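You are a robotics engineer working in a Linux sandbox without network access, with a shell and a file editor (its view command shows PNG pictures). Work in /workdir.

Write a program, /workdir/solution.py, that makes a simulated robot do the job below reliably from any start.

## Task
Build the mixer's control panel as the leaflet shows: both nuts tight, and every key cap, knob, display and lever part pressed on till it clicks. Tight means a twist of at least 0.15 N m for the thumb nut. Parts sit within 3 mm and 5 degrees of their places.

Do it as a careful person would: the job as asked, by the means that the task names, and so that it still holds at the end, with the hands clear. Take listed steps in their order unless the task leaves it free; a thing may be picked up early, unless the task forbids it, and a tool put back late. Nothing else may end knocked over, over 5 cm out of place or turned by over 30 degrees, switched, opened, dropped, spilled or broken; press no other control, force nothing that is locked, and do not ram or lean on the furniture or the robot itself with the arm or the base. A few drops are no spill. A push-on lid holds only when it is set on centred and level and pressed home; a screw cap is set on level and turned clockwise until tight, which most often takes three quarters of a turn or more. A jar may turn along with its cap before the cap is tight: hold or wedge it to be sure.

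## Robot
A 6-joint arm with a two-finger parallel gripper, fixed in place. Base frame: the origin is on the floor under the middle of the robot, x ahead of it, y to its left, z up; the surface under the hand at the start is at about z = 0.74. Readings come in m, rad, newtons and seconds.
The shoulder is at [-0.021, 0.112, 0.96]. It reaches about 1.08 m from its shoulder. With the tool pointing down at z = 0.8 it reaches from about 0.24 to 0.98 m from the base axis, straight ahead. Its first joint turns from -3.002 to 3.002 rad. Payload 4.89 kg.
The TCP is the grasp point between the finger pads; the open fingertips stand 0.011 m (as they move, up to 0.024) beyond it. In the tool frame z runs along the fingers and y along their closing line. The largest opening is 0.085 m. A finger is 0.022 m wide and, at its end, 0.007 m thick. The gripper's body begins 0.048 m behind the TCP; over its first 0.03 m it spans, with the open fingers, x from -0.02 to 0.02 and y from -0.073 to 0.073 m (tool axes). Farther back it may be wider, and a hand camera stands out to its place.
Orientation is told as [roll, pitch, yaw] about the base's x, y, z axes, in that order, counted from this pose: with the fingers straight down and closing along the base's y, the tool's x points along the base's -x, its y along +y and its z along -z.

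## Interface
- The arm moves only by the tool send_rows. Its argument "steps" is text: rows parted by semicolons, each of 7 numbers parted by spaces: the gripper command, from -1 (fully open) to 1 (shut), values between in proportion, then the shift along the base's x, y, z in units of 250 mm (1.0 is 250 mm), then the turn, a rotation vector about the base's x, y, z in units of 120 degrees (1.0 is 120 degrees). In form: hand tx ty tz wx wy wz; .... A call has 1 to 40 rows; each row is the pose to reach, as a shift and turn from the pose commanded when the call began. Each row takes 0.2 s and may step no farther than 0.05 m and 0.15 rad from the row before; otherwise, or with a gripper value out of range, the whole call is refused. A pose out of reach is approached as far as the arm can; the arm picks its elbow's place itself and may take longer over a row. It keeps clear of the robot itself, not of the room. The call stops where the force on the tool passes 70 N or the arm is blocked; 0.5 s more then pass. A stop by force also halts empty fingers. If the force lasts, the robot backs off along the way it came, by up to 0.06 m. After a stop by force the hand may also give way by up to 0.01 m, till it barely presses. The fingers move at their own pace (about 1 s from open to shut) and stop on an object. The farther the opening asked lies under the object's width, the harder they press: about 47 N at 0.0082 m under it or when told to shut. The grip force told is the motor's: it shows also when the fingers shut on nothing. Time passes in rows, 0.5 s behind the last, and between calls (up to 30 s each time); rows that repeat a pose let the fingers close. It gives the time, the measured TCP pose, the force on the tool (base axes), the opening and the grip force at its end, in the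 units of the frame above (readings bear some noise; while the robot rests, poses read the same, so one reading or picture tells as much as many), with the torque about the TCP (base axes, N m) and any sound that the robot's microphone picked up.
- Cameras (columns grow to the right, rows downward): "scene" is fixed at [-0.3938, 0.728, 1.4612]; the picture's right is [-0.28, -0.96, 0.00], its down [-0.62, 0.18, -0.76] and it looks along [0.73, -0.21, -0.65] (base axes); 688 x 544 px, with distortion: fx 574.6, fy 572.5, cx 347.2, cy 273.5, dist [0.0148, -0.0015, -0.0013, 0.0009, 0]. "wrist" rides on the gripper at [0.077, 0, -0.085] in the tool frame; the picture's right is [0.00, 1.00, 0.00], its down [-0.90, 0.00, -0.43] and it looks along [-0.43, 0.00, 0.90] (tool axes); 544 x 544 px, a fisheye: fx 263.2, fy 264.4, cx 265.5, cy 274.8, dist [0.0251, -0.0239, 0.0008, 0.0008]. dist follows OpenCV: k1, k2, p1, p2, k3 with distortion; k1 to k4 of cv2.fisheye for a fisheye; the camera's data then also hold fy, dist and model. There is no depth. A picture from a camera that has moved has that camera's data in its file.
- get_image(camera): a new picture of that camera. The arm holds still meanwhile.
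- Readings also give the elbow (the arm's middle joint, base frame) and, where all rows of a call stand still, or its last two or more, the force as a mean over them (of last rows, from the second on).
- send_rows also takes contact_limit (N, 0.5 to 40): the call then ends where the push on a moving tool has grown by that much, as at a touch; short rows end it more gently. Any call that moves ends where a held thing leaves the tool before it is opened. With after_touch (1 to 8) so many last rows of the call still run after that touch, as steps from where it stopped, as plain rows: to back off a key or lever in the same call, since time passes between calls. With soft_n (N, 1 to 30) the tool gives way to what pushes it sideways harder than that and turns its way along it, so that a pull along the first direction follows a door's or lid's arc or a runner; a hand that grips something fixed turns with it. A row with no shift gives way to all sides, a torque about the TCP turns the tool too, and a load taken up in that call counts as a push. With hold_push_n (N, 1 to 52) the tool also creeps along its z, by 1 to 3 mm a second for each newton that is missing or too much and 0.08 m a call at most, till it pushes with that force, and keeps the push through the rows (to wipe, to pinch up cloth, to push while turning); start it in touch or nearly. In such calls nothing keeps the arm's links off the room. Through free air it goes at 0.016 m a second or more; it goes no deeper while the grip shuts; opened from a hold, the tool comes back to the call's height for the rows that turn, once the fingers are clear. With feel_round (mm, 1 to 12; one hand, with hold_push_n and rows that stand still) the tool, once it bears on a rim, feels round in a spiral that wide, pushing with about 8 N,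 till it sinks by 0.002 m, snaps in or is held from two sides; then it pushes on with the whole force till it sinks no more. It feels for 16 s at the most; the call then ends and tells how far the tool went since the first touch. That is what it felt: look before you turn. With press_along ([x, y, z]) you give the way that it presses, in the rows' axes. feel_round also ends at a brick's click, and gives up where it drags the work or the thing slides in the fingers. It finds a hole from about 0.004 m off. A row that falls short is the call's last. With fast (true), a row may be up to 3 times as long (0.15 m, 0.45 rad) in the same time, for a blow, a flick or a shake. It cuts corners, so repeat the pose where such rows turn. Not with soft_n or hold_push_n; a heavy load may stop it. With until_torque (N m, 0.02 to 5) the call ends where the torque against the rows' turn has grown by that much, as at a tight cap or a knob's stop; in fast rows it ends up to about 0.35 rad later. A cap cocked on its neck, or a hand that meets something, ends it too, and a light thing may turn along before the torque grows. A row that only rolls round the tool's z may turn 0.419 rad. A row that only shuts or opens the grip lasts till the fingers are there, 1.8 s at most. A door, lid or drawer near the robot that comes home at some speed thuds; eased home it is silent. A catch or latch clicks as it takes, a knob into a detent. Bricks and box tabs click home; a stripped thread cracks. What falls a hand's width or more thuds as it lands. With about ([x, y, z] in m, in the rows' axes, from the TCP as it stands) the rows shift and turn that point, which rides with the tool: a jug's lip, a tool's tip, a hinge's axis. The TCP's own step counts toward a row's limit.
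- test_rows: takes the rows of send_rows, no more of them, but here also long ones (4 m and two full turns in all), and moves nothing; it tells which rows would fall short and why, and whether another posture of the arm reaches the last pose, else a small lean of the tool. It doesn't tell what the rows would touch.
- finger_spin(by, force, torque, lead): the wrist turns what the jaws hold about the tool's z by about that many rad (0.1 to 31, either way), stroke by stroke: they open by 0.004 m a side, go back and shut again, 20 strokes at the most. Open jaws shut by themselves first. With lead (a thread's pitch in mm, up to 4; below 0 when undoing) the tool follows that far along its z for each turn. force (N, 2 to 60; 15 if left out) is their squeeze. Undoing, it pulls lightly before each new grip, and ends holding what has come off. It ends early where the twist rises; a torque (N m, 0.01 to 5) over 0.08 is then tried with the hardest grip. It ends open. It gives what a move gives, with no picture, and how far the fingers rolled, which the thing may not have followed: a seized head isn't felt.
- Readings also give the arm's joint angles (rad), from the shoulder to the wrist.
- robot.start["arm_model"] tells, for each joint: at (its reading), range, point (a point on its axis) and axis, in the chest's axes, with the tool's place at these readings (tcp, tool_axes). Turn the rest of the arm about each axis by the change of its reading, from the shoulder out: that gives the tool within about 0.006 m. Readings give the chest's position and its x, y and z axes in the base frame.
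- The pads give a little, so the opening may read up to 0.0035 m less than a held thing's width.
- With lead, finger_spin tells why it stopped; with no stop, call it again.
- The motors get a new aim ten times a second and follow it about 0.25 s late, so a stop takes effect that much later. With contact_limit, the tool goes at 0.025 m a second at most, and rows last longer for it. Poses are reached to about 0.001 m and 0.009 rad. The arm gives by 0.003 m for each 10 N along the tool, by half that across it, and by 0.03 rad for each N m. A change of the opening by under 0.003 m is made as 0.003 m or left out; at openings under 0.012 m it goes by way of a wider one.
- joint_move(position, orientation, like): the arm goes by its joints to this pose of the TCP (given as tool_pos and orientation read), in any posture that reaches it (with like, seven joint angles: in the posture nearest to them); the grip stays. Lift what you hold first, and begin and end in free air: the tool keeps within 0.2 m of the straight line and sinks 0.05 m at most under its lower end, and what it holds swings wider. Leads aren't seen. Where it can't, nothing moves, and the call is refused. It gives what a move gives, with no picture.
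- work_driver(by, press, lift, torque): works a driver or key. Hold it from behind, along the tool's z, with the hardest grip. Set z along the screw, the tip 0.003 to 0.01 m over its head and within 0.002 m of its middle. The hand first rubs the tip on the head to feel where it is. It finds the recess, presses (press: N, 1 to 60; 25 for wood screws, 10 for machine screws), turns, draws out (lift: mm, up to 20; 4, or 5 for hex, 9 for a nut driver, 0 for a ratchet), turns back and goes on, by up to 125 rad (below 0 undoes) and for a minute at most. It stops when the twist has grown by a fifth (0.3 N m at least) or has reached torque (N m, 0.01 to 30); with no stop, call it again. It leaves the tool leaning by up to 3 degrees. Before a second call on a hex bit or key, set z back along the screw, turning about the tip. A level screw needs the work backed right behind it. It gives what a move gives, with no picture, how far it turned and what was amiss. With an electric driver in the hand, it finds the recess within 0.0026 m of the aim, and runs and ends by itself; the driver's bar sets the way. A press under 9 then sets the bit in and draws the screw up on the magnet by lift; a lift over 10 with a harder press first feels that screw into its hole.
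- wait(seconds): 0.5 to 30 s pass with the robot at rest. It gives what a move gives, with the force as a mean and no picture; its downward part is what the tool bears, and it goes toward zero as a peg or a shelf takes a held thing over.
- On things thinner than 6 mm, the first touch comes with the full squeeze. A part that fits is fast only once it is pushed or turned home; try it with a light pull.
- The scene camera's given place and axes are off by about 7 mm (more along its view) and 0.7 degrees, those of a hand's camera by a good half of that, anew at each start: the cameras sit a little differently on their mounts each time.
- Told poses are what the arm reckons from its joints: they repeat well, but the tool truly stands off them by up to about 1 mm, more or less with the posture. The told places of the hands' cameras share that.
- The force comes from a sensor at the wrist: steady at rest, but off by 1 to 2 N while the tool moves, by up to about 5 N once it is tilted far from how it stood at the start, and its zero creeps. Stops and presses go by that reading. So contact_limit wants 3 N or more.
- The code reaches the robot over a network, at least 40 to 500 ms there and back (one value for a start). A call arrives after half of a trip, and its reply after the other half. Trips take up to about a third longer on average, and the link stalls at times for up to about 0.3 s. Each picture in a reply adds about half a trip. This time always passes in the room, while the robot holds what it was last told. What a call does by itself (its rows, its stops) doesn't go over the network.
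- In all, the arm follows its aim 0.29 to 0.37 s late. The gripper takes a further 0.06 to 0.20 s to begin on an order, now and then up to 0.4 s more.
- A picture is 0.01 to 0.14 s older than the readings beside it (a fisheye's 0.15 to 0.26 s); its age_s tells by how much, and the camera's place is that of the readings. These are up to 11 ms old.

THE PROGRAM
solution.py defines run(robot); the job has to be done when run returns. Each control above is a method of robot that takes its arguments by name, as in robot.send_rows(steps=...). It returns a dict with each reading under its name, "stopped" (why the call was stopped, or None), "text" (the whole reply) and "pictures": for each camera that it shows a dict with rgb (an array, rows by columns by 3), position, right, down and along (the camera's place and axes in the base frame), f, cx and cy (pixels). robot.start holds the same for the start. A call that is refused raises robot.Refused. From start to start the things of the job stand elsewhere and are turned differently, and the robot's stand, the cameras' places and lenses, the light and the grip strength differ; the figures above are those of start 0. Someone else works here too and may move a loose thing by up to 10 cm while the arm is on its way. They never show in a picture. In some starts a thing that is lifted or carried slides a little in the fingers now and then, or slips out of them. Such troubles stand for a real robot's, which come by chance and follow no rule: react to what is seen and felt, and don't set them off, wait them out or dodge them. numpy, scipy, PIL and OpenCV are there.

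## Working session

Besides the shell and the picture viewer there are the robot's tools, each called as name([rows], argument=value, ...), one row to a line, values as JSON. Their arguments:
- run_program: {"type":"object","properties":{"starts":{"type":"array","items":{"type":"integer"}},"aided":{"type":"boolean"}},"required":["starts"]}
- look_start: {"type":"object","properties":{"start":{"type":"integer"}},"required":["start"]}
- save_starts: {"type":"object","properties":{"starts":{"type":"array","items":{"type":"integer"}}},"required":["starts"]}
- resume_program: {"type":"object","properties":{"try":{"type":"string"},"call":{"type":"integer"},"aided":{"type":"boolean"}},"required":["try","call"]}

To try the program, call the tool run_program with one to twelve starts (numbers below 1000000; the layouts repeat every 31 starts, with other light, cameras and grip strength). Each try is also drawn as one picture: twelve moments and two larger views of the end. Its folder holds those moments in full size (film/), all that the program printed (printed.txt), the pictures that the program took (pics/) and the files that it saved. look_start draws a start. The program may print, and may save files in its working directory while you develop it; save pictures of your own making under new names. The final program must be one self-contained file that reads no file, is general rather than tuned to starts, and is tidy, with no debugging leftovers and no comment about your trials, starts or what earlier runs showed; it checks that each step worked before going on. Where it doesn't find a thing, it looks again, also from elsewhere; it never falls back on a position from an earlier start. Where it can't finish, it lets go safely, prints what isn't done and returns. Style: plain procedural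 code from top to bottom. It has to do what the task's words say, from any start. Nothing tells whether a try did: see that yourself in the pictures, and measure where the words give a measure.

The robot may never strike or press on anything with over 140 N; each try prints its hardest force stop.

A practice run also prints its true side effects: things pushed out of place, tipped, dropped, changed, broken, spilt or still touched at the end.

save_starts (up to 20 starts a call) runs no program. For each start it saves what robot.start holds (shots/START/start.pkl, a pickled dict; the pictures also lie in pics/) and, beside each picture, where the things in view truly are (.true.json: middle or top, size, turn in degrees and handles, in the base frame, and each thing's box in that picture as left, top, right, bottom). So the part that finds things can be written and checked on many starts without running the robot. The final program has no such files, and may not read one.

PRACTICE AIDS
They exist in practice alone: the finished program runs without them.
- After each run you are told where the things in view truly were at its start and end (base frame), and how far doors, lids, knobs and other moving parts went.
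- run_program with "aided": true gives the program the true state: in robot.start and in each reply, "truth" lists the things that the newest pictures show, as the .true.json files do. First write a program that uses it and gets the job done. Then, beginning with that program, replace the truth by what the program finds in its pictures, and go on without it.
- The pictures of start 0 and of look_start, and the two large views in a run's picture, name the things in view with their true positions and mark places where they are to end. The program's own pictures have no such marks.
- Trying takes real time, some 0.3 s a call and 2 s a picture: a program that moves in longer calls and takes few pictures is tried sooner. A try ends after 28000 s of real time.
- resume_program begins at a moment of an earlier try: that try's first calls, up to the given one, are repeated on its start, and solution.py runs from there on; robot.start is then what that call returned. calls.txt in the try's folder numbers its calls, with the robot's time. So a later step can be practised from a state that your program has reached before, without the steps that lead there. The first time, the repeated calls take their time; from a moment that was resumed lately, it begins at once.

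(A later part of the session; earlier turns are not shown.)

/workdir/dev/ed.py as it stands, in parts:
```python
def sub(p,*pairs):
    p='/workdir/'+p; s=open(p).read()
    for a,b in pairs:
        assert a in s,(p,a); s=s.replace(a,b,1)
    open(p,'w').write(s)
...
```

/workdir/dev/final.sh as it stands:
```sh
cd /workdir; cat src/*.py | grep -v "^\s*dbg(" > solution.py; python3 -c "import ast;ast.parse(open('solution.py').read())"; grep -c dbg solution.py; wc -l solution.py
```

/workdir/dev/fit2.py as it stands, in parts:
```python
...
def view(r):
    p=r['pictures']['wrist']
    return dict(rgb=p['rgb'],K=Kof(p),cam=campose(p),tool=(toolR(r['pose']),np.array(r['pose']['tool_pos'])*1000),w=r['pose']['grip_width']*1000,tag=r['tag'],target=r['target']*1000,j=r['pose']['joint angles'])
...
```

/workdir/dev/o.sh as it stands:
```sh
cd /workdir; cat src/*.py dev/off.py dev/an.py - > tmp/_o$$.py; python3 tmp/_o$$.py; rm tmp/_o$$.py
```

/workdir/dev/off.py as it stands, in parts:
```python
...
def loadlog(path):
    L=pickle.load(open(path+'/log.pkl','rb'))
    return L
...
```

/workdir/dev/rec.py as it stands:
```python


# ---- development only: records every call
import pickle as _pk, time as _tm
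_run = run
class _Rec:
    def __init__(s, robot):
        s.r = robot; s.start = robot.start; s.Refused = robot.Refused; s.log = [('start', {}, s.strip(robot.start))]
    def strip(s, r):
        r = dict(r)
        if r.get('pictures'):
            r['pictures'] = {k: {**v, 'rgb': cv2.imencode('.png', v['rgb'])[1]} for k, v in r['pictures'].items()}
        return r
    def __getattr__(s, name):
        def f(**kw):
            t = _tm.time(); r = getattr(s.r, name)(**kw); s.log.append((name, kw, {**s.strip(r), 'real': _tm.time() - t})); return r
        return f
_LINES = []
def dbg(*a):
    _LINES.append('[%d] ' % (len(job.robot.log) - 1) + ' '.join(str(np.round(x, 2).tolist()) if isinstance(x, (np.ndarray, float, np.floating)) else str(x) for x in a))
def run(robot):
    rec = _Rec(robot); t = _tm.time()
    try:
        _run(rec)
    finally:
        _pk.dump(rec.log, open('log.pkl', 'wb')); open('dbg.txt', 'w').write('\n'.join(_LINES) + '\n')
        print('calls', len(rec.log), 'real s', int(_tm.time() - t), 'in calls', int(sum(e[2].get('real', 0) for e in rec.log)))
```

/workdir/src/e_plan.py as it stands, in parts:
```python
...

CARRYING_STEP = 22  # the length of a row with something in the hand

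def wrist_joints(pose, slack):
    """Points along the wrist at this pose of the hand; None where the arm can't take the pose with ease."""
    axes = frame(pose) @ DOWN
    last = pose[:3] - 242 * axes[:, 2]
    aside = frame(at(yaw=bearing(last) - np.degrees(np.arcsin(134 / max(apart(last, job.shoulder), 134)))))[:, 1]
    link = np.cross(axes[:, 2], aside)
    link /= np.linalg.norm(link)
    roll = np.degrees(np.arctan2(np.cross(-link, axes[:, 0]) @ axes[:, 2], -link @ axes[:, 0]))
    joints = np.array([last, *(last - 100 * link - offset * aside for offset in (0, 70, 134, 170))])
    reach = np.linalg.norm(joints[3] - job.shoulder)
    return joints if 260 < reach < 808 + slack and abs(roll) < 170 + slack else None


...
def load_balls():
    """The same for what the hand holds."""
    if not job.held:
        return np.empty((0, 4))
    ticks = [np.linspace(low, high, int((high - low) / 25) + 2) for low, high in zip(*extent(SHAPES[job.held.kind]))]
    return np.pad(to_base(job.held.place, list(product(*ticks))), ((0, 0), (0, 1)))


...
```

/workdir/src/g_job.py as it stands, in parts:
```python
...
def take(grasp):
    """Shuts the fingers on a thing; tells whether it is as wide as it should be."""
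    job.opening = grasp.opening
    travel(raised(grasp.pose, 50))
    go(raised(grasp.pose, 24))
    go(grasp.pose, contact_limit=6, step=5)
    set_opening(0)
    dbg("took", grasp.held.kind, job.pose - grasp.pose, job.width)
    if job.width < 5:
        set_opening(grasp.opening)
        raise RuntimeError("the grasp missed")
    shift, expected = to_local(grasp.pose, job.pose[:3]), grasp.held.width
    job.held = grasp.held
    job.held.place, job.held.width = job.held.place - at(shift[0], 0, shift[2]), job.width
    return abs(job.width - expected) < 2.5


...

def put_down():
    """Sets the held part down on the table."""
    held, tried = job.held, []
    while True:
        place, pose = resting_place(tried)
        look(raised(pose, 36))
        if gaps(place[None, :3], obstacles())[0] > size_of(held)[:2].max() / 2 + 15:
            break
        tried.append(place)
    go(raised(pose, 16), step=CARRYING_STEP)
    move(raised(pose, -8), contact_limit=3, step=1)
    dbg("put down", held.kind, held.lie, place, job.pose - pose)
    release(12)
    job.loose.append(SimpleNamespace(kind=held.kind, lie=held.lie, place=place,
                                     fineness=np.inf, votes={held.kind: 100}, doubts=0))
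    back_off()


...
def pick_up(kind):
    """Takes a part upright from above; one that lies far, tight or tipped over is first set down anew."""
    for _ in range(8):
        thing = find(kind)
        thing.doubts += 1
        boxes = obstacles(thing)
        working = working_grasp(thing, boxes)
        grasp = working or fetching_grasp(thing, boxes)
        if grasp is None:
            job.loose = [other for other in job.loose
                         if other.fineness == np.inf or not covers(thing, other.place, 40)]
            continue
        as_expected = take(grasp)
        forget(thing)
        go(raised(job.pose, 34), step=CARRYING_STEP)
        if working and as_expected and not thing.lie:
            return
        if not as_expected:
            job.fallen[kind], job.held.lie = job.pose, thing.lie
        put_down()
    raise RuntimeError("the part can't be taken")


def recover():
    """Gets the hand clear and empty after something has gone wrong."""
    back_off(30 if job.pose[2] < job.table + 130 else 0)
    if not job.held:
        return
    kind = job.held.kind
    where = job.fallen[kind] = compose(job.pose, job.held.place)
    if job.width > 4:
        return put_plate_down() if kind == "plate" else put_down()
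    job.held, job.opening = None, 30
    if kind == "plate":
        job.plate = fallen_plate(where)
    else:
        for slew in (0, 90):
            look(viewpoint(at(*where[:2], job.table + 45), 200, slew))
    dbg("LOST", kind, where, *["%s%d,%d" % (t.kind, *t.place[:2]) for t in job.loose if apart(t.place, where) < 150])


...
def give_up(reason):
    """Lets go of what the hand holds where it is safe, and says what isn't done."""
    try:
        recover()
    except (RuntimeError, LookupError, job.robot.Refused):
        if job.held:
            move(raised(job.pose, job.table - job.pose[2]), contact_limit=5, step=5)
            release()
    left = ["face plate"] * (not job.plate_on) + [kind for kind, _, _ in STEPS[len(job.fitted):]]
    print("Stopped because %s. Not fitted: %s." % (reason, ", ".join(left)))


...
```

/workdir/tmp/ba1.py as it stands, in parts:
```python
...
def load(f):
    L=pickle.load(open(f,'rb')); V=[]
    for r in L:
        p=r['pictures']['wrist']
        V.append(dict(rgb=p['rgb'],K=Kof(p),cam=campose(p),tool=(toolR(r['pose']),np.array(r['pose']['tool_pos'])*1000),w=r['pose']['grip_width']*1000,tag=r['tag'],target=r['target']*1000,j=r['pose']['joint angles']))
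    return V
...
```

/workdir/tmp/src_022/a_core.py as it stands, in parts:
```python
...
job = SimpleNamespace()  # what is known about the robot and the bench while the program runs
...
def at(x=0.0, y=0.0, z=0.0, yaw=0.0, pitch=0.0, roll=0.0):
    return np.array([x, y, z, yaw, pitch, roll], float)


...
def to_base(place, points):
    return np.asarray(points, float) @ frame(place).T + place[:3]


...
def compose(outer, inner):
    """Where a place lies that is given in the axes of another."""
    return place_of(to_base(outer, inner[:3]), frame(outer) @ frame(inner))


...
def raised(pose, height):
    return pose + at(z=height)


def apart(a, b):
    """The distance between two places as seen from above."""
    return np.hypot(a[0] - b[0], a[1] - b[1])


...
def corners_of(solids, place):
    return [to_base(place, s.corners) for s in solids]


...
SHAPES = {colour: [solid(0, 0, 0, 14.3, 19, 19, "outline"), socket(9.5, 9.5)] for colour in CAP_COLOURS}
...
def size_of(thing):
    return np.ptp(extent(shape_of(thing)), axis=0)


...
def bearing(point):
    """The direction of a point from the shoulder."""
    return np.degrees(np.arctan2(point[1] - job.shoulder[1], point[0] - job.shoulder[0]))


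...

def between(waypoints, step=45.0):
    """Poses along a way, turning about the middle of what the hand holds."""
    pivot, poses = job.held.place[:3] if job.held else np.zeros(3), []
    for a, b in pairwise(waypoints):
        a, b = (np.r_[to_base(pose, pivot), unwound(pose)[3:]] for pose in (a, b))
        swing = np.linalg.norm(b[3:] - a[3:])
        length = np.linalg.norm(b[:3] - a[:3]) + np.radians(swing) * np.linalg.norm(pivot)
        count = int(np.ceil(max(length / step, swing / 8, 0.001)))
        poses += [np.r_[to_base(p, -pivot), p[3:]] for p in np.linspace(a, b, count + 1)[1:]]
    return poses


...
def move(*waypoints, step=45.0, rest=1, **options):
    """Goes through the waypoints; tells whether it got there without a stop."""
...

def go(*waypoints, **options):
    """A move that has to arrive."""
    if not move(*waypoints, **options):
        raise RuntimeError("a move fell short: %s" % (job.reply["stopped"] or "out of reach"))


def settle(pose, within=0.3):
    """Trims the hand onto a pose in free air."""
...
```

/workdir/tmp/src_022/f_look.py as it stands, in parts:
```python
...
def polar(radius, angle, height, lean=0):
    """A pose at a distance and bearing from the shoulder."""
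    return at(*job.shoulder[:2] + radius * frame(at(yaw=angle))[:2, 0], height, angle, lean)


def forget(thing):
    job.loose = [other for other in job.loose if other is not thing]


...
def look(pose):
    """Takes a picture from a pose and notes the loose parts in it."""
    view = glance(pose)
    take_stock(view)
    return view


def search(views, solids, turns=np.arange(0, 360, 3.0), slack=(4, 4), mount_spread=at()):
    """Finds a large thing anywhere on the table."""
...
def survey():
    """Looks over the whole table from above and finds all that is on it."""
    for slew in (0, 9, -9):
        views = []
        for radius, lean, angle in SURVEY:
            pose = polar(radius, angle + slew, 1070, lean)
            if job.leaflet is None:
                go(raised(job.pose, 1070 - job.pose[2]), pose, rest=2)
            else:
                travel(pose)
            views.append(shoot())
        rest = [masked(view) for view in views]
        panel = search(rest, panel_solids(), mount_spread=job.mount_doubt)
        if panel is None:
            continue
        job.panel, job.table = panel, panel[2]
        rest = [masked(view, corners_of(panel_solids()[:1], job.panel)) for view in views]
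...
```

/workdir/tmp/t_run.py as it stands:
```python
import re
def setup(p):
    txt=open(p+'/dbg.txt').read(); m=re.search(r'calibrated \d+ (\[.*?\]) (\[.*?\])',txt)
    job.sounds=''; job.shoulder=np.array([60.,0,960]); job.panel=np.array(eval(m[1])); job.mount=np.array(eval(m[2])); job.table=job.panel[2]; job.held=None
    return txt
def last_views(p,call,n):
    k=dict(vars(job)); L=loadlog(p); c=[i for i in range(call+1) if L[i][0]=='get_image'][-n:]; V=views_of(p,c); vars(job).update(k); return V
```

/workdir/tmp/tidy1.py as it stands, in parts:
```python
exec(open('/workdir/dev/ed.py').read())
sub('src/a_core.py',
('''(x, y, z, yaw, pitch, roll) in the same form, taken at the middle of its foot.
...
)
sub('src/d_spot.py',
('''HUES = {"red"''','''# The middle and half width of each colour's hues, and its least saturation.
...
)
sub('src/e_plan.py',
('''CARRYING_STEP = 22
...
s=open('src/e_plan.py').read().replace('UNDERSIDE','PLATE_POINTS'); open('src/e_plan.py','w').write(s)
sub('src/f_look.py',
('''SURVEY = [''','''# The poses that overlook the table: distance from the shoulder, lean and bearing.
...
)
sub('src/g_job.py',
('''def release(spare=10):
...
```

View /workdir/runs/022_start46/film.png

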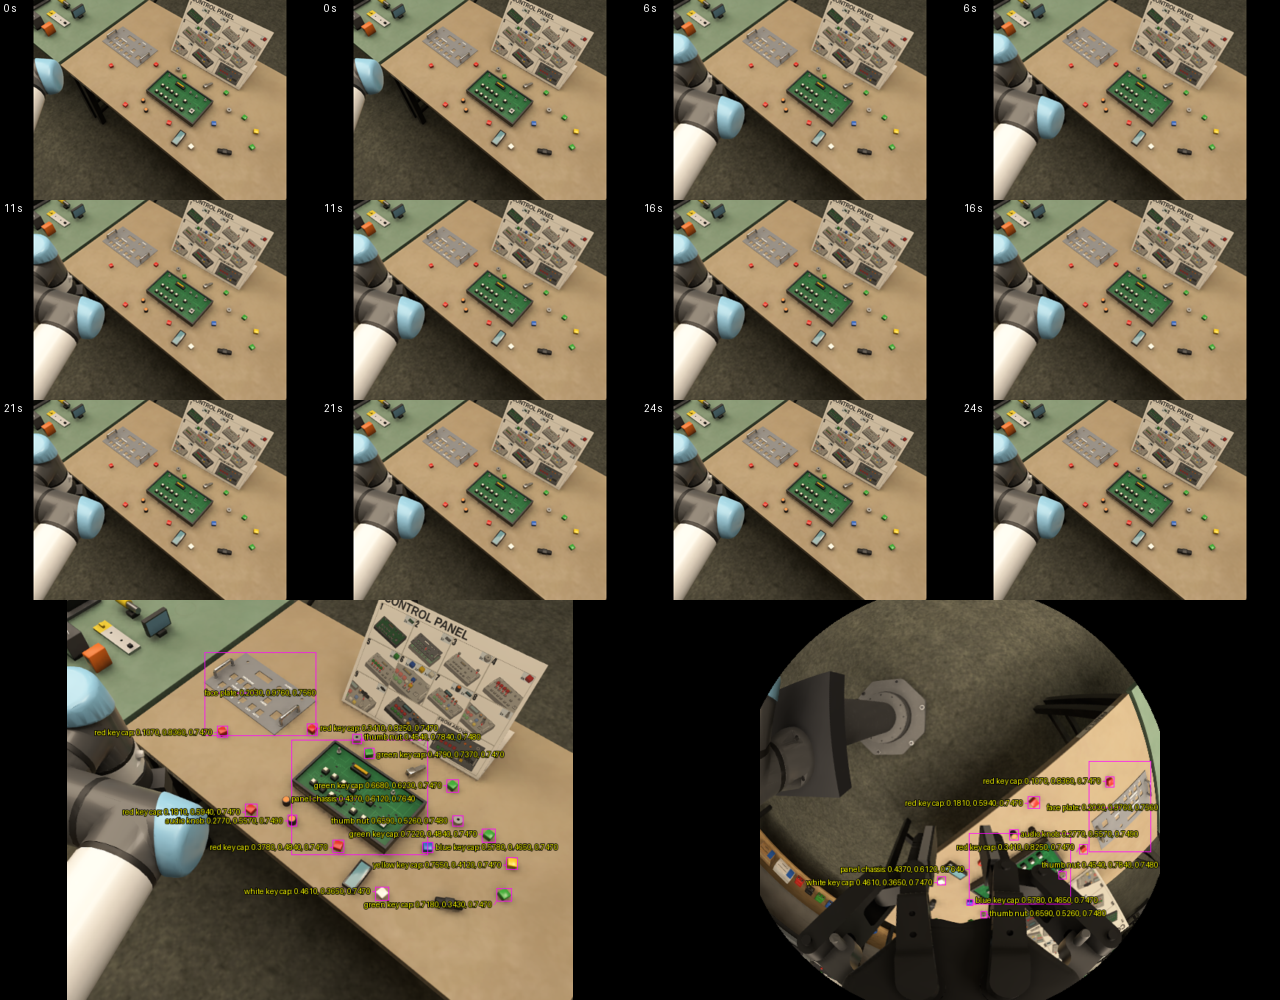

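```bash
cd /workdir; (cat tmp/t_run.py; cat <<'E'
import glob,pickle,os
seen={}
for d in sorted(glob.glob('runs/0[12]*')):
    if d[5:8]>='013' and os.path.exists(d+'/log.pkl') and re.search(r'start(\d+)',d):
        st=int(re.search(r'start(\d+)',d)[1])
        if st in seen: continue
        r=pickle.load(open(d+'/log.pkl','rb'))[0][2]
        if r['time']>0: continue
        seen[st]=r
for st in sorted(seen,key=lambda s:(s%31,s)):
    r=seen[st]; p=np.array(r['tool_pos'])*1000
    print(st,p.round().astype(int).tolist(),np.round(np.degrees(r['orientation'])).astype(int).tolist(),'r%.0f b%.0f'%(np.hypot(p[0]-60,p[1]),np.degrees(np.arctan2(p[1],p[0]-60))),end=' | ')
print()
L=loadlog('runs/022_start73')
for i in range(555,603):
    n,k,r=L[i]
    if n!='get_image': print(i,n,len(k.get('steps','').split(';')),np.round(np.array(r['tool_pos'])*1000),np.round(np.degrees(r['orientation'])),r['grip_width'],[l[40:] for l in r['text'].split('\n') if 'reach' in l or 'stopped' in l])
E
) | dev/o.sh | cut -c1-3000
```

```text
0 [353, 379, 1005] [0, 0, 0] r479 b52 | 1 [41, 553, 1031] [0, 0, 0] r553 b92 | 2 [556, 68, 996] [0, 0, 0] r500 b8 | 33 [444, 357, 1012] [0, 0, 0] r524 b43 | 3 [196, 559, 1017] [0, 0, 0] r575 b76 | 4 [499, 233, 1017] [0, 0, 0] r497 b28 | 5 [163, 560, 1009] [0, 0, 0] r570 b80 | 6 [512, 228, 993] [0, 0, 0] r506 b27 | 7 [-11, 506, 1087] [0, 0, 0] r511 b98 | 38 [551, 138, 1076] [0, 0, 0] r510 b16 | 8 [251, 551, 1068] [0, 0, 0] r583 b71 | 9 [320, 418, 1076] [0, 0, 0] r492 b58 | 10 [248, 556, 1069] [0, 0, 0] r587 b71 | 11 [584, 30, 1055] [0, 0, 0] r525 b3 | 42 [312, 451, 1035] [0, 0, 0] r517 b61 | 73 [359, 368, 1025] [0, 0, 0] r474 b51 | 12 [545, 128, 988] [0, 0, 0] r502 b15 | 43 [28, 474, 1023] [0, 0, 0] r475 b94 | 74 [516, 221, 998] [0, 0, 0] r506 b26 | 13 [581,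 179, 1076] [0, 0, 0] r551 b19 | 14 [599, 59, 1065] [0, 0, 0] r543 b6 | 15 [508, 226, 1055] [0, 0, 0] r502 b27 | 46 [-65, 446, 1077] [0, 0, 0] r463 b106 | 16 [296, 546, 1020] [0, 0, 0] r595 b67 | 17 [88, 565, 1092] [0, 0, 0] r565 b87 | 48 [252, 468, 1057] [0, 0, 0] r505 b68 | 18 [530, 181, 1001] [0, 0, 0] r504 b21 | 49 [322, 348, 1038] [0, 0, 0] r436 b53 | 80 [228, 556, 1044] [0, 0, 0] r580 b73 | 19 [576, 66, 1066] [0, 0, 0] r520 b7 | 50 [434, 200, 1081] [0, 0, 0] r424 b28 | 20 [315, 463, 1042] [0, 0, 0] r528 b61 | 51 [84, 490, 1038] [0, 0, 0] r490 b87 | 21 [38, 471, 1071] [0, 0, 0] r471 b93 | 22 [30, 500, 1036] [0, 0, 0] r501 b93 | 23 [275, 372, 1062] [0, 0, 0] r430 b60 | 24 [635, 14, 1016] [0, 0, 0] r575 b1 | 25 [192, 514, 1065] [0, 0, 0] r531 b76 | 56 [562, 293, 1047] [0, 0, 0] r581 b30 | 87 [532, 69, 1093] [0, 0, 0] r477 b8 | 26 [325, 458, 1066] [0, 0, 0] r529 b60 | 57 [571, 129, 1047] [0, 0, 0] r527 b14 | 88 [303, 472, 1030] [0, 0, 0] r531 b63 | 27 [-5, 579, 1017] [0, 0, 0] r583 b96 | 28 [164, 522, 1008] [0, 0, 0] r532 b79 | 29 [526, 195, 1048] [0, 0, 0] r505 b23 | 60 [545, 184, 1017] [0, 0, 0] r519 b21 | 30 [240, 486, 1068] [0, 0, 0] r518 b70 | 61 [109, 506, 1075] [0, 0, 0] r509 b84 | 
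555 send_rows 6 [670. 351. 767.] [ 0.  0. -0.] 0.0304 []
556 send_rows 3 [670. 351. 767.] [ 0.  0. -0.] 0.0181 []
557 send_rows 3 [670. 351. 801.] [ 0.  0. -0.] 0.012 ['e tool; the commanded pose is now the measured one']
558 send_rows 3 [670. 351. 831.] [ 0.  0. -0.] 0.012 []
559 send_rows 8 [667. 351. 803.] [ 0.  0. 30.] 0.012 []
561 send_rows 6 [701. 370. 802.] [ 0.  0. 30.] 0.012 []
563 send_rows 7 [749. 366. 803.] [ 0. -0. 28.] 0.012 []
565 send_rows 7 [726. 325. 804.] [-0.  0. 26.] 0.012 []
567 send_rows 7 [772. 317. 802.] [ 0. -0. 24.] 0.012 []
569 send_rows 6 [809. 334. 802.] [ 0.  0. 24.] 0.012 []
571 send_rows 6 [846. 350. 803.] [-0. -0. 24.] 0.012 []
573 send_rows 2 [846. 351. 799.] [-0. -1. 24.] 0.012 []
574 send_rows 3 [846. 350. 813.] [ 0.  0. 24.] 0.012 []
575 send_rows 5 [846. 351. 802.] [-0. -0. 24.] 0.012 []
577 send_rows 2 [846. 351. 799.] [-0. -0. 24.] 0.012 []
578 send_rows 3 [846. 349. 813.] [-0.  0. 24.] 0.012 []
579 send_rows 5 [846. 351. 803.] [ 0. -0. 24.] 0.012 []
581 send_rows 2 [846. 351. 798.] [-0. -0. 24.] 0.012 []
582 send_rows 3 [846. 350. 812.] [-0.  0. 24.] 0.012 []
583 send_rows 5 [846. 350. 803.] [ 0. -0. 24.] 0.012 []
585 send_rows 2 [846. 351. 798.] [ 0. -0. 24.] 0.012 []
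586 send_rows 3 [846. 350. 813.] [ 0.  0. 24.] 0.012 []
587 send_rows 5 [846. 350. 802.] [ 0.  0. 24.] 0.012 []
589 send_rows 7 [820. 308. 803.] [-0. -0. 22.] 0.012 []
591 send_rows 7 [773. 317. 802.] [ 0.  0. 23.] 0.012 []
593 send_rows 7 [746. 278. 802.] [ 0.  0. 23.] 0.012 []
595 send_rows 7 [793. 266. 803.] [-0. -0. 20.] 0.012 []
597 send_rows 7 [764. 230. 803.] [ 0.  0. 18.] 0.012 []
599 send_rows 7 [810. 215. 803.] [ 0.  0. 16.] 0.012 []
601 send_rows 2 [810. 215. 797.] [ 0. -0. 16.] 0.012 []
602 send_rows 40 [810. 215. 797.] [ 0. -0. 16.] 0.012 ["changed by as much as was asked; the commanded pose now lies on the row's line, as far along as the tool got"]
```

```bash
cd /workdir; ls runs/022_start60 runs/022_start60/film; ls runs/022_start60/pics | tail -4; for d in runs/022*; do echo -n "$d $(grep -c SEATED $d/dbg.txt) | "; done; echo; (cat tmp/t_run.py; cat <<'E'
import glob,pickle,os
for d in sorted(glob.glob('runs/02[12]*')):
    L=pickle.load(open(d+'/log.pkl','rb'))
    q=np.array([r['joint angles'] for n,k,r in L[2:] if 'joint angles' in r])
    i=q[:,1].argmin(); print(d[5:],q[i].round(2)[[0,1]],end='; ')
E
) | dev/o.sh
```

```text
runs/022_start60:
calls.txt
dbg.txt
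film
film.png
log.pkl
pics
printed.txt
solution.py

runs/022_start60/film:
00_0s.png
01_50s.png
02_80s.png
03_108s.png
04_145s.png
05_181s.png
06_357s.png
07_543s.png
08_675s.png
09_838s.png
10_1038s.png
11_1254s.png
495_wrist.json
495_wrist.png
497_wrist.json
497_wrist.png
runs/022_start33 18 | runs/022_start38 18 | runs/022_start46 0 | runs/022_start48 18 | runs/022_start51 18 | runs/022_start60 18 | runs/022_start61 18 | runs/022_start73 18 | runs/022_start74 18 | runs/022_start80 18 | runs/022_start87 18 | runs/022_start88 18 | 
021_start19 [0.36 0.23]; 021_start20 [0.57 0.27]; 021_start21 [0.57 0.28]; 021_start22 [0.57 0.28]; 021_start23 [0.57 0.28]; 021_start24 [0.57 0.28]; 021_start25 [1.09 0.28]; 021_start26 [1.09 0.28]; 021_start27 [0.04 0.28]; 021_start28 [0.04 0.28]; 021_start29 [0.57 0.28]; 021_start30 [0.36 0.22]; 022_start33 [0.57 0.28]; 022_start38 [0.57 0.28]; 022_start46 [ 1.19 -0.29]; 022_start48 [0.57 0.28]; 022_start51 [0.57 0.28]; 022_start60 [0.56 0.19]; 022_start61 [1.09 0.28]; 022_start73 [0.05 0.26]; 022_start74 [1.09 0.28]; 022_start80 [1.09 0.28]; 022_start87 [1.09 0.28]; 022_start88 [0.57 0.28]; 
```

```bash
cd /workdir; python3 - <<'E'
exec(open('/workdir/dev/ed.py').read())
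sub('src/a_core.py',
('''def go(*waypoints, **options):
    """A move that has to arrive."""
    if not move(*waypoints, **options):
        raise RuntimeError("a move fell short: %s" % (job.reply["stopped"] or "out of reach"))
''','''def go(*waypoints, **options):
    """A move that has to arrive, with the grip on what the hand holds unchanged."""
    if not move(*waypoints, **options):
        raise RuntimeError("a move fell short: %s" % (job.reply["stopped"] or "out of reach"))
    if job.held and abs(job.width - job.held.width) > 2.5:
        raise RuntimeError("the grip has changed")
'''),
('''def between(waypoints''','''def held_places():
    """Where the held thing may be, in the axes of the hand's pose: an unsure hold may let it hang lower."""
    return [raised(job.held.place, -drop) for drop in np.arange(0, job.hang + 1, 10)] if job.held else []


def between(waypoints'''))
sub('src/d_spot.py',('''    if job.held:
        bodies = [*bodies, *corners_of(SHAPES[job.held.kind], compose(view.pose, job.held.place))]
''','''    for place in held_places():
        bodies = [*bodies, *corners_of(SHAPES[job.held.kind], compose(view.pose, place))]
'''))
sub('src/e_plan.py',
('''    return np.pad(to_base(job.held.place, list(product(*ticks))), ((0, 0), (0, 1)))
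''','''    return np.pad(np.vstack([to_base(place, list(product(*ticks))) for place in held_places()]), ((0, 0), (0, 1)))
'''),
('''    return joints if 260 < reach < 808 + slack and abs(roll) < 170 + slack else None
''','''    if not 260 < reach < UPPER_ARM + FOREARM - 9 + slack or abs(roll) > 170 + slack:
        return None
    bend = np.arccos((UPPER_ARM**2 + reach**2 - FOREARM**2) / (2 * UPPER_ARM * reach))
    leans_back = np.degrees(np.arcsin((joints[3, 2] - job.shoulder[2]) / reach) + bend) - 90
    return joints if leans_back < 5 + slack else None
'''),
('''CARRYING_STEP = 22''','''UPPER_ARM, FOREARM = 425, 392
CARRYING_STEP = 22'''))
sub('src/f_look.py',
('''                go(raised(job.pose, 1070 - job.pose[2]), pose, rest=2)
''','''                swing_to(pose)
'''),
('''def forget(thing):''','''def swing_to(goal):
    """Goes to the goal's height, and then to the goal in an arc round the robot's body."""
    ends = [(apart(pose, job.shoulder), bearing(pose), *pose[3:]) for pose in (job.pose, goal)]
    go(*(at(*polar(*point[:2], goal[2])[:3], *point[2:]) for point in np.linspace(*ends, 6)), rest=2)


def forget(thing):'''))
sub('src/g_job.py',
('''    job.held = grasp.held
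''','''    job.held, job.hang = grasp.held, 0
'''),
('''def put_down():
    """Sets the held part down on the table."""
    held, tried = job.held, []
''','''def put_down(hold_is_sure=False):
    """Sets the held part down on the table."""
    held, tried = job.held, []
    job.hang = 0 if hold_is_sure else size_of(held).max() - 8
'''),
('''        look(raised(pose, 36))
''','''        look(raised(pose, 36 + job.hang))
'''),
('''    go(raised(pose, 16), step=CARRYING_STEP)
''','''    go(raised(pose, 16 + job.hang), step=CARRYING_STEP)
'''),
('''            job.fallen[kind], job.held.lie = job.pose, thing.lie
        put_down()
''','''            job.fallen[kind], job.held.lie = job.pose, thing.lie
        put_down(as_expected)
'''),
('''    if job.width > 4:
        return''','''    if job.width > 4:
        job.held.width = job.width
        return'''),
)
E
grep -n "job.held\b.*=\|job.hang" src/*.py | head -30
cat > dev/gal.py <<'E'
import sys,glob,cv2,numpy as np,os,re
tiles=[]
for d in sys.argv[1:]:
    f=sorted(glob.glob(d+'/pics/*wrist.png'),key=lambda p:int(os.path.basename(p).split('_')[0]))
    im=cv2.imread(f[-1]); im=cv2.resize(im[20:420,110:430],None,fx=1.0,fy=1.0)
    cv2.putText(im,d.split('start')[1],(4,18),0,0.7,(0,255,255),2); tiles.append(im)
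while len(tiles)%4: tiles.append(tiles[0]*0)
cv2.imwrite('/workdir/tmp/a.png',np.vstack([np.hstack(tiles[i:i+4]) for i in range(0,len(tiles),4)]))
E
python3 dev/gal.py $(ls -d runs/022* | grep -v 46)
```

```text
src/a_core.py:220:    return [raised(job.held.place, -drop) for drop in np.arange(0, job.hang + 1, 10)] if job.held else []
src/e_plan.py:234:                thing, pose = SimpleNamespace(kind=job.held.kind, lie=job.held.lie, place=place), compose(place, hold)
src/g_job.py:23:    job.held, job.hang = grasp.held, 0
src/g_job.py:24:    job.held.place, job.held.width = job.held.place - at(shift[0], 0, shift[2]), job.width
src/g_job.py:33:    held, job.held = job.held, None
src/g_job.py:41:    job.hang = 0 if hold_is_sure else size_of(held).max() - 8
src/g_job.py:44:        look(raised(pose, 36 + job.hang))
src/g_job.py:48:    go(raised(pose, 16 + job.hang), step=CARRYING_STEP)
src/g_job.py:88:            job.fallen[kind], job.held.lie = job.pose, thing.lie
src/g_job.py:101:        job.held.width = job.width
src/g_job.py:103:    job.held, job.opening = None, 30
src/g_job.py:145:    job.held.place = compose(inverse(view.pose), compose(best[1], inverse(pinched)))
src/g_job.py:300:    job.held = None
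src/g_job.py:368:    job.held, job.leaflet, job.plate_home, job.plate_on = None, None, None, False
```

View /workdir/tmp/a.png

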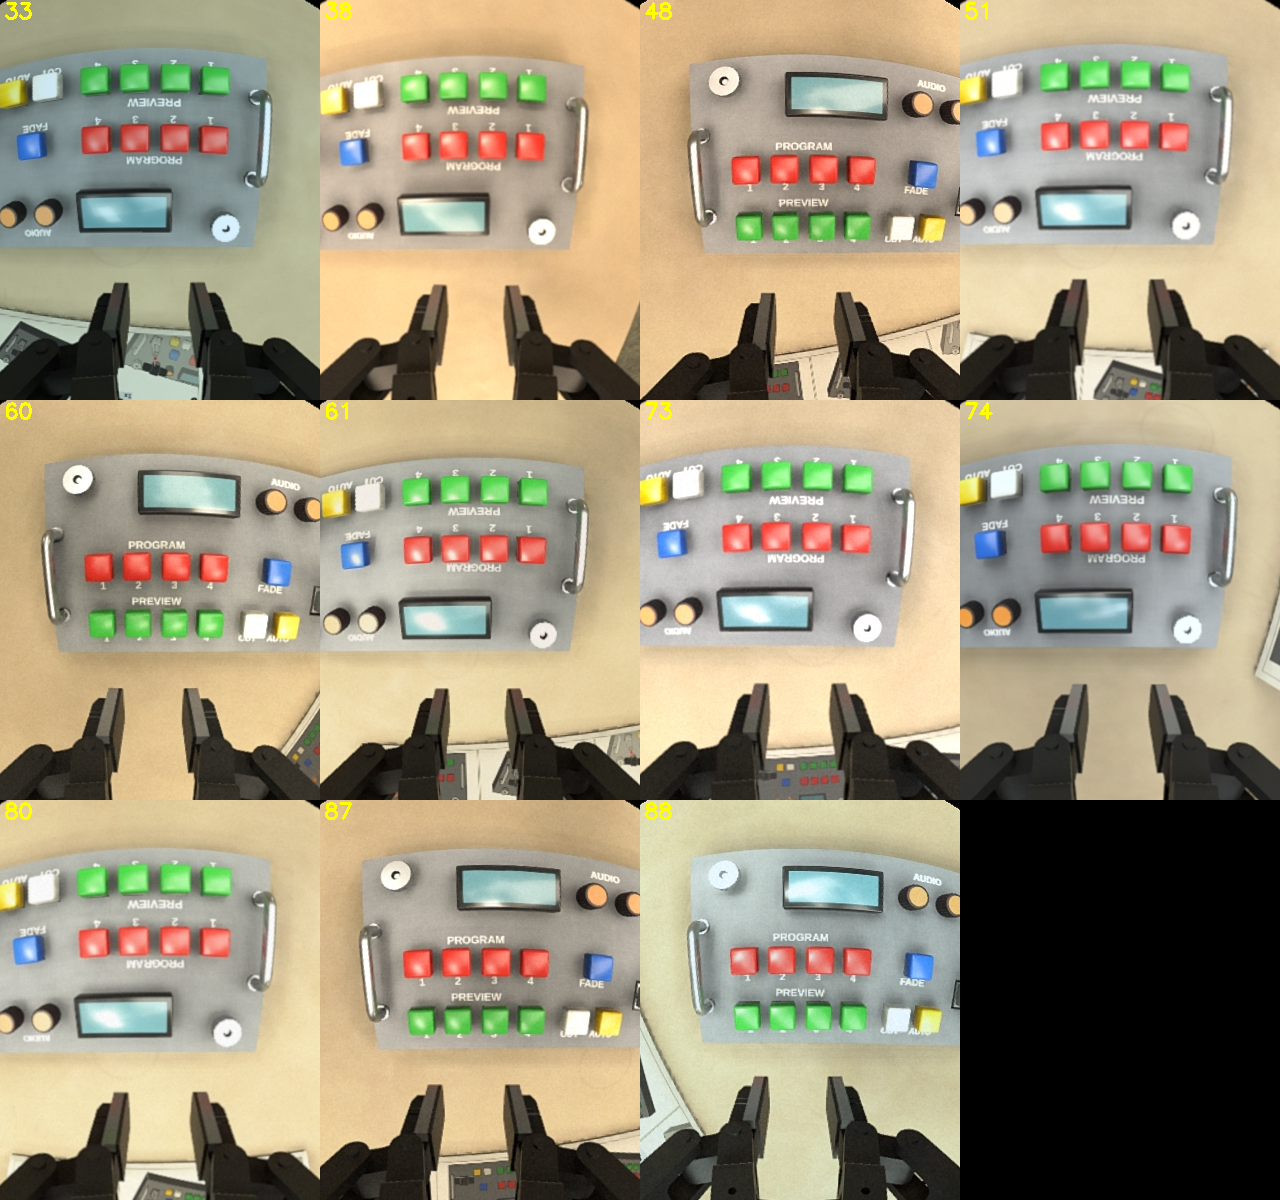

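```bash
cd /workdir; (cat tmp/t_run.py; cat <<'E'
import glob,pickle,os
dev=[]
for d in sorted(glob.glob('runs/02[2]*')):
    L=pickle.load(open(d+'/log.pkl','rb')); w0=None
    for i,(n,k,r) in enumerate(L):
        if n=='send_rows':
            if k['steps'].startswith('1.000'):
                w=r['grip_width']*1000
                if w0 is None: w0=w
                elif w0>5:
                    dev.append(abs(w-w0))
                    if abs(w-w0)>1.2 and w>4: print(d,i,w0,w); w0=w
            else: w0=None
        if n=='finger_spin': w0=None
print(len(dev),np.percentile(dev,[50,90,97]))
E
) | dev/o.sh; grep -h "in hand" runs/022*/dbg.txt | grep -v plate | awk '{print $4,$5,$6,$7}' | sort -k3 -n | head -8; grep -h -c felt runs/022*/dbg.txt | tr '\n' ' '; grep -h "lowered" runs/022*/dbg.txt | wc -l; grep -h SEATED runs/022*/dbg.txt | sed -E 's/.*SEATED ([a-z]+) \[([^]]*)\] ([0-9.]+).*/\3 \1 \2/' | sort -n | head -6
```

```text
runs/022_start33 412 18.9 15.7
runs/022_start73 87 21.6 19.900000000000002
runs/022_start73 557 18.1 12.0
runs/022_start80 113 21.3 20.0
runs/022_start87 42 8.7 9.9
1556 [0.  0.  0.6]
[np.float64(-0.4), np.float64(-8.3)] 0.0 0.13
[np.float64(0.9), np.float64(0.9)] 0.57 0.57
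[np.float64(1.2), np.float64(-3.0)] 0.58 1.0
[np.float64(1.3), np.float64(1.3)] 0.65 0.7
[np.float64(0.6), np.float64(0.6)] 0.66 0.66
[np.float64(0.8), np.float64(0.8)] 0.66 0.66
[np.float64(-0.2), np.float64(-0.2)] 0.67 0.67
[np.float64(0.1), np.float64(0.1)] 0.67 0.67
8 4 0 4 9 6 8 5 9 8 6 3 11
0.67 white -0.29, -0.48, -0.06, -0.61
0.74 grip 0.23, 1.06, 1.01, -1.02
0.75 white -0.27, -0.04, 1.09, -0.98
0.77 grip -0.04, 1.14, 1.94, -0.01
0.77 grip -0.24, 1.37, 2.49, -0.38
0.77 stem 0.37, 0.64, 0.06, -0.44
```

save_starts(starts=[200,201,202,203,204,205,206,207,208,209,210,211,212,213,214,215,216,217,218,219])

```text
shots/200: start.pkl, pics/000_scene.true.json, pics/000_wrist.true.json
shots/201: start.pkl, pics/000_scene.true.json, pics/000_wrist.true.json
shots/202: start.pkl, pics/000_scene.true.json, pics/000_wrist.true.json
shots/203: start.pkl, pics/000_scene.true.json, pics/000_wrist.true.json
shots/204: start.pkl, pics/000_scene.true.json, pics/000_wrist.true.json
shots/205: start.pkl, pics/000_scene.true.json, pics/000_wrist.true.json
shots/206: start.pkl, pics/000_scene.true.json, pics/000_wrist.true.json
shots/207: start.pkl, pics/000_scene.true.json, pics/000_wrist.true.json
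shots/208: start.pkl, pics/000_scene.true.json, pics/000_wrist.true.json
shots/209: start.pkl, pics/000_scene.true.json, pics/000_wrist.true.json
shots/210: start.pkl, pics/000_scene.true.json, pics/000_wrist.true.json
shots/211: start.pkl, pics/000_scene.true.json, pics/000_wrist.true.json
shots/212: start.pkl, pics/000_scene.true.json, pics/000_wrist.true.json
shots/213: start.pkl, pics/000_scene.true.json, pics/000_wrist.true.json
shots/214: start.pkl, pics/000_scene.true.json, pics/000_wrist.true.json
shots/215: start.pkl, pics/000_scene.true.json, pics/000_wrist.true.json
shots/216: start.pkl, pics/000_scene.true.json, pics/000_wrist.true.json
shots/217: start.pkl, pics/000_scene.true.json, pics/000_wrist.true.json
shots/218: start.pkl, pics/000_scene.true.json, pics/000_wrist.true.json
shots/219: start.pkl, pics/000_scene.true.json, pics/000_wrist.true.json
```

save_starts(starts=[220,221,222,223,224,225,226,227,228,229,230,231,232,233,234,235,236,237,238,239])

```text
shots/220: start.pkl, pics/000_scene.true.json, pics/000_wrist.true.json
shots/221: start.pkl, pics/000_scene.true.json, pics/000_wrist.true.json
shots/222: start.pkl, pics/000_scene.true.json, pics/000_wrist.true.json
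shots/223: start.pkl, pics/000_scene.true.json, pics/000_wrist.true.json
shots/224: start.pkl, pics/000_scene.true.json, pics/000_wrist.true.json
shots/225: start.pkl, pics/000_scene.true.json, pics/000_wrist.true.json
shots/226: start.pkl, pics/000_scene.true.json, pics/000_wrist.true.json
shots/227: start.pkl, pics/000_scene.true.json, pics/000_wrist.true.json
shots/228: start.pkl, pics/000_scene.true.json, pics/000_wrist.true.json
shots/229: start.pkl, pics/000_scene.true.json, pics/000_wrist.true.json
shots/230: start.pkl, pics/000_scene.true.json, pics/000_wrist.true.json
shots/231: start.pkl, pics/000_scene.true.json, pics/000_wrist.true.json
shots/232: start.pkl, pics/000_scene.true.json, pics/000_wrist.true.json
shots/233: start.pkl, pics/000_scene.true.json, pics/000_wrist.true.json
shots/234: start.pkl, pics/000_scene.true.json, pics/000_wrist.true.json
shots/235: start.pkl, pics/000_scene.true.json, pics/000_wrist.true.json
shots/236: start.pkl, pics/000_scene.true.json, pics/000_wrist.true.json
shots/237: start.pkl, pics/000_scene.true.json, pics/000_wrist.true.json
shots/238: start.pkl, pics/000_scene.true.json, pics/000_wrist.true.json
shots/239: start.pkl, pics/000_scene.true.json, pics/000_wrist.true.json
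```

save_starts(starts=[240,241,242,243,244,245,246,247,248,249,250,251,252,253,254,255,256,257,258,259])

```text
shots/240: start.pkl, pics/000_scene.true.json, pics/000_wrist.true.json
shots/241: start.pkl, pics/000_scene.true.json, pics/000_wrist.true.json
shots/242: start.pkl, pics/000_scene.true.json, pics/000_wrist.true.json
shots/243: start.pkl, pics/000_scene.true.json, pics/000_wrist.true.json
shots/244: start.pkl, pics/000_scene.true.json, pics/000_wrist.true.json
shots/245: start.pkl, pics/000_scene.true.json, pics/000_wrist.true.json
shots/246: start.pkl, pics/000_scene.true.json, pics/000_wrist.true.json
shots/247: start.pkl, pics/000_scene.true.json, pics/000_wrist.true.json
shots/248: start.pkl, pics/000_scene.true.json, pics/000_wrist.true.json
shots/249: start.pkl, pics/000_scene.true.json, pics/000_wrist.true.json
shots/250: start.pkl, pics/000_scene.true.json, pics/000_wrist.true.json
shots/251: start.pkl, pics/000_scene.true.json, pics/000_wrist.true.json
shots/252: start.pkl, pics/000_scene.true.json, pics/000_wrist.true.json
shots/253: start.pkl, pics/000_scene.true.json, pics/000_wrist.true.json
shots/254: start.pkl, pics/000_scene.true.json, pics/000_wrist.true.json
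shots/255: start.pkl, pics/000_scene.true.json, pics/000_wrist.true.json
shots/256: start.pkl, pics/000_scene.true.json, pics/000_wrist.true.json
shots/257: start.pkl, pics/000_scene.true.json, pics/000_wrist.true.json
shots/258: start.pkl, pics/000_scene.true.json, pics/000_wrist.true.json
shots/259: start.pkl, pics/000_scene.true.json, pics/000_wrist.true.json
```

```bash
cd /workdir; python3 - <<'E'
import pickle,numpy as np,json
rows=[]
for s in range(200,260):
    r=pickle.load(open(f'shots/{s}/start.pkl','rb')); p=np.array(r['tool_pos'])*1000
    sh=1000*(np.array(r['arm_model']['point'][0])+r['chest position'])
    im=r['pictures']['wrist']['rgb'].astype(float); c=im[150:400,150:400]
    import cv2
    g=cv2.cvtColor(r['pictures']['wrist']['rgb'],cv2.COLOR_RGB2GRAY).astype(np.float32)
    noise=np.median(np.abs(g-cv2.medianBlur(g,3))[150:400,150:400]); 
    t=im[(im.sum(2)>np.percentile(im.sum(2),75))].mean(0)
    rows.append((s,np.hypot(p[0]-sh[0],p[1]-sh[1]),np.degrees(np.arctan2(p[1]-sh[1],p[0]-sh[0])),p[2],*sh,np.abs(r['orientation']).max(),r['pictures']['wrist']['f'],*t,r['joint angles'][1],r['joint angles'][6]))
R=np.array(rows); np.set_printoptions(suppress=True,linewidth=200,precision=2)
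print(R.min(0)); print(R.max(0))
for c,n in((1,'r'),(2,'bearing'),(3,'z'),(9,'R'),(11,'B')):
    o=R[:,c].argsort(); print(n,[(int(R[i,0]),int(R[i,c])) for i in [*o[:3],*o[-3:]]])
E
```

```text
[200.   420.14   4.02 987.5   59.7   -0.2  959.7    0.   263.2  154.29 147.05 116.18  -0.21  -0.16]
[ 259.    640.26  101.38 1092.4    60.2     0.2   960.2     0.    263.2   253.69  250.81  218.54    0.37    1.54]
r [(239, 420), (219, 423), (248, 423), (243, 628), (230, 630), (223, 640)]
bearing [(220, 4), (235, 4), (231, 9), (249, 99), (230, 100), (252, 101)]
z [(256, 987), (222, 987), (236, 988), (248, 1089), (251, 1092), (225, 1092)]
R [(249, 154), (219, 157), (213, 158), (205, 253), (253, 253), (241, 253)]
B [(229, 116), (202, 116), (213, 118), (238, 201), (253, 208), (236, 218)]
```

```bash
cd /workdir; bash dev/final.sh; python3 dev/names.py; cat src/*.py dev/rec.py > solution.py; cp -r src tmp/src_023
```

```text
0
1582 solution.py
undefined []
unused ['run', '_']
```

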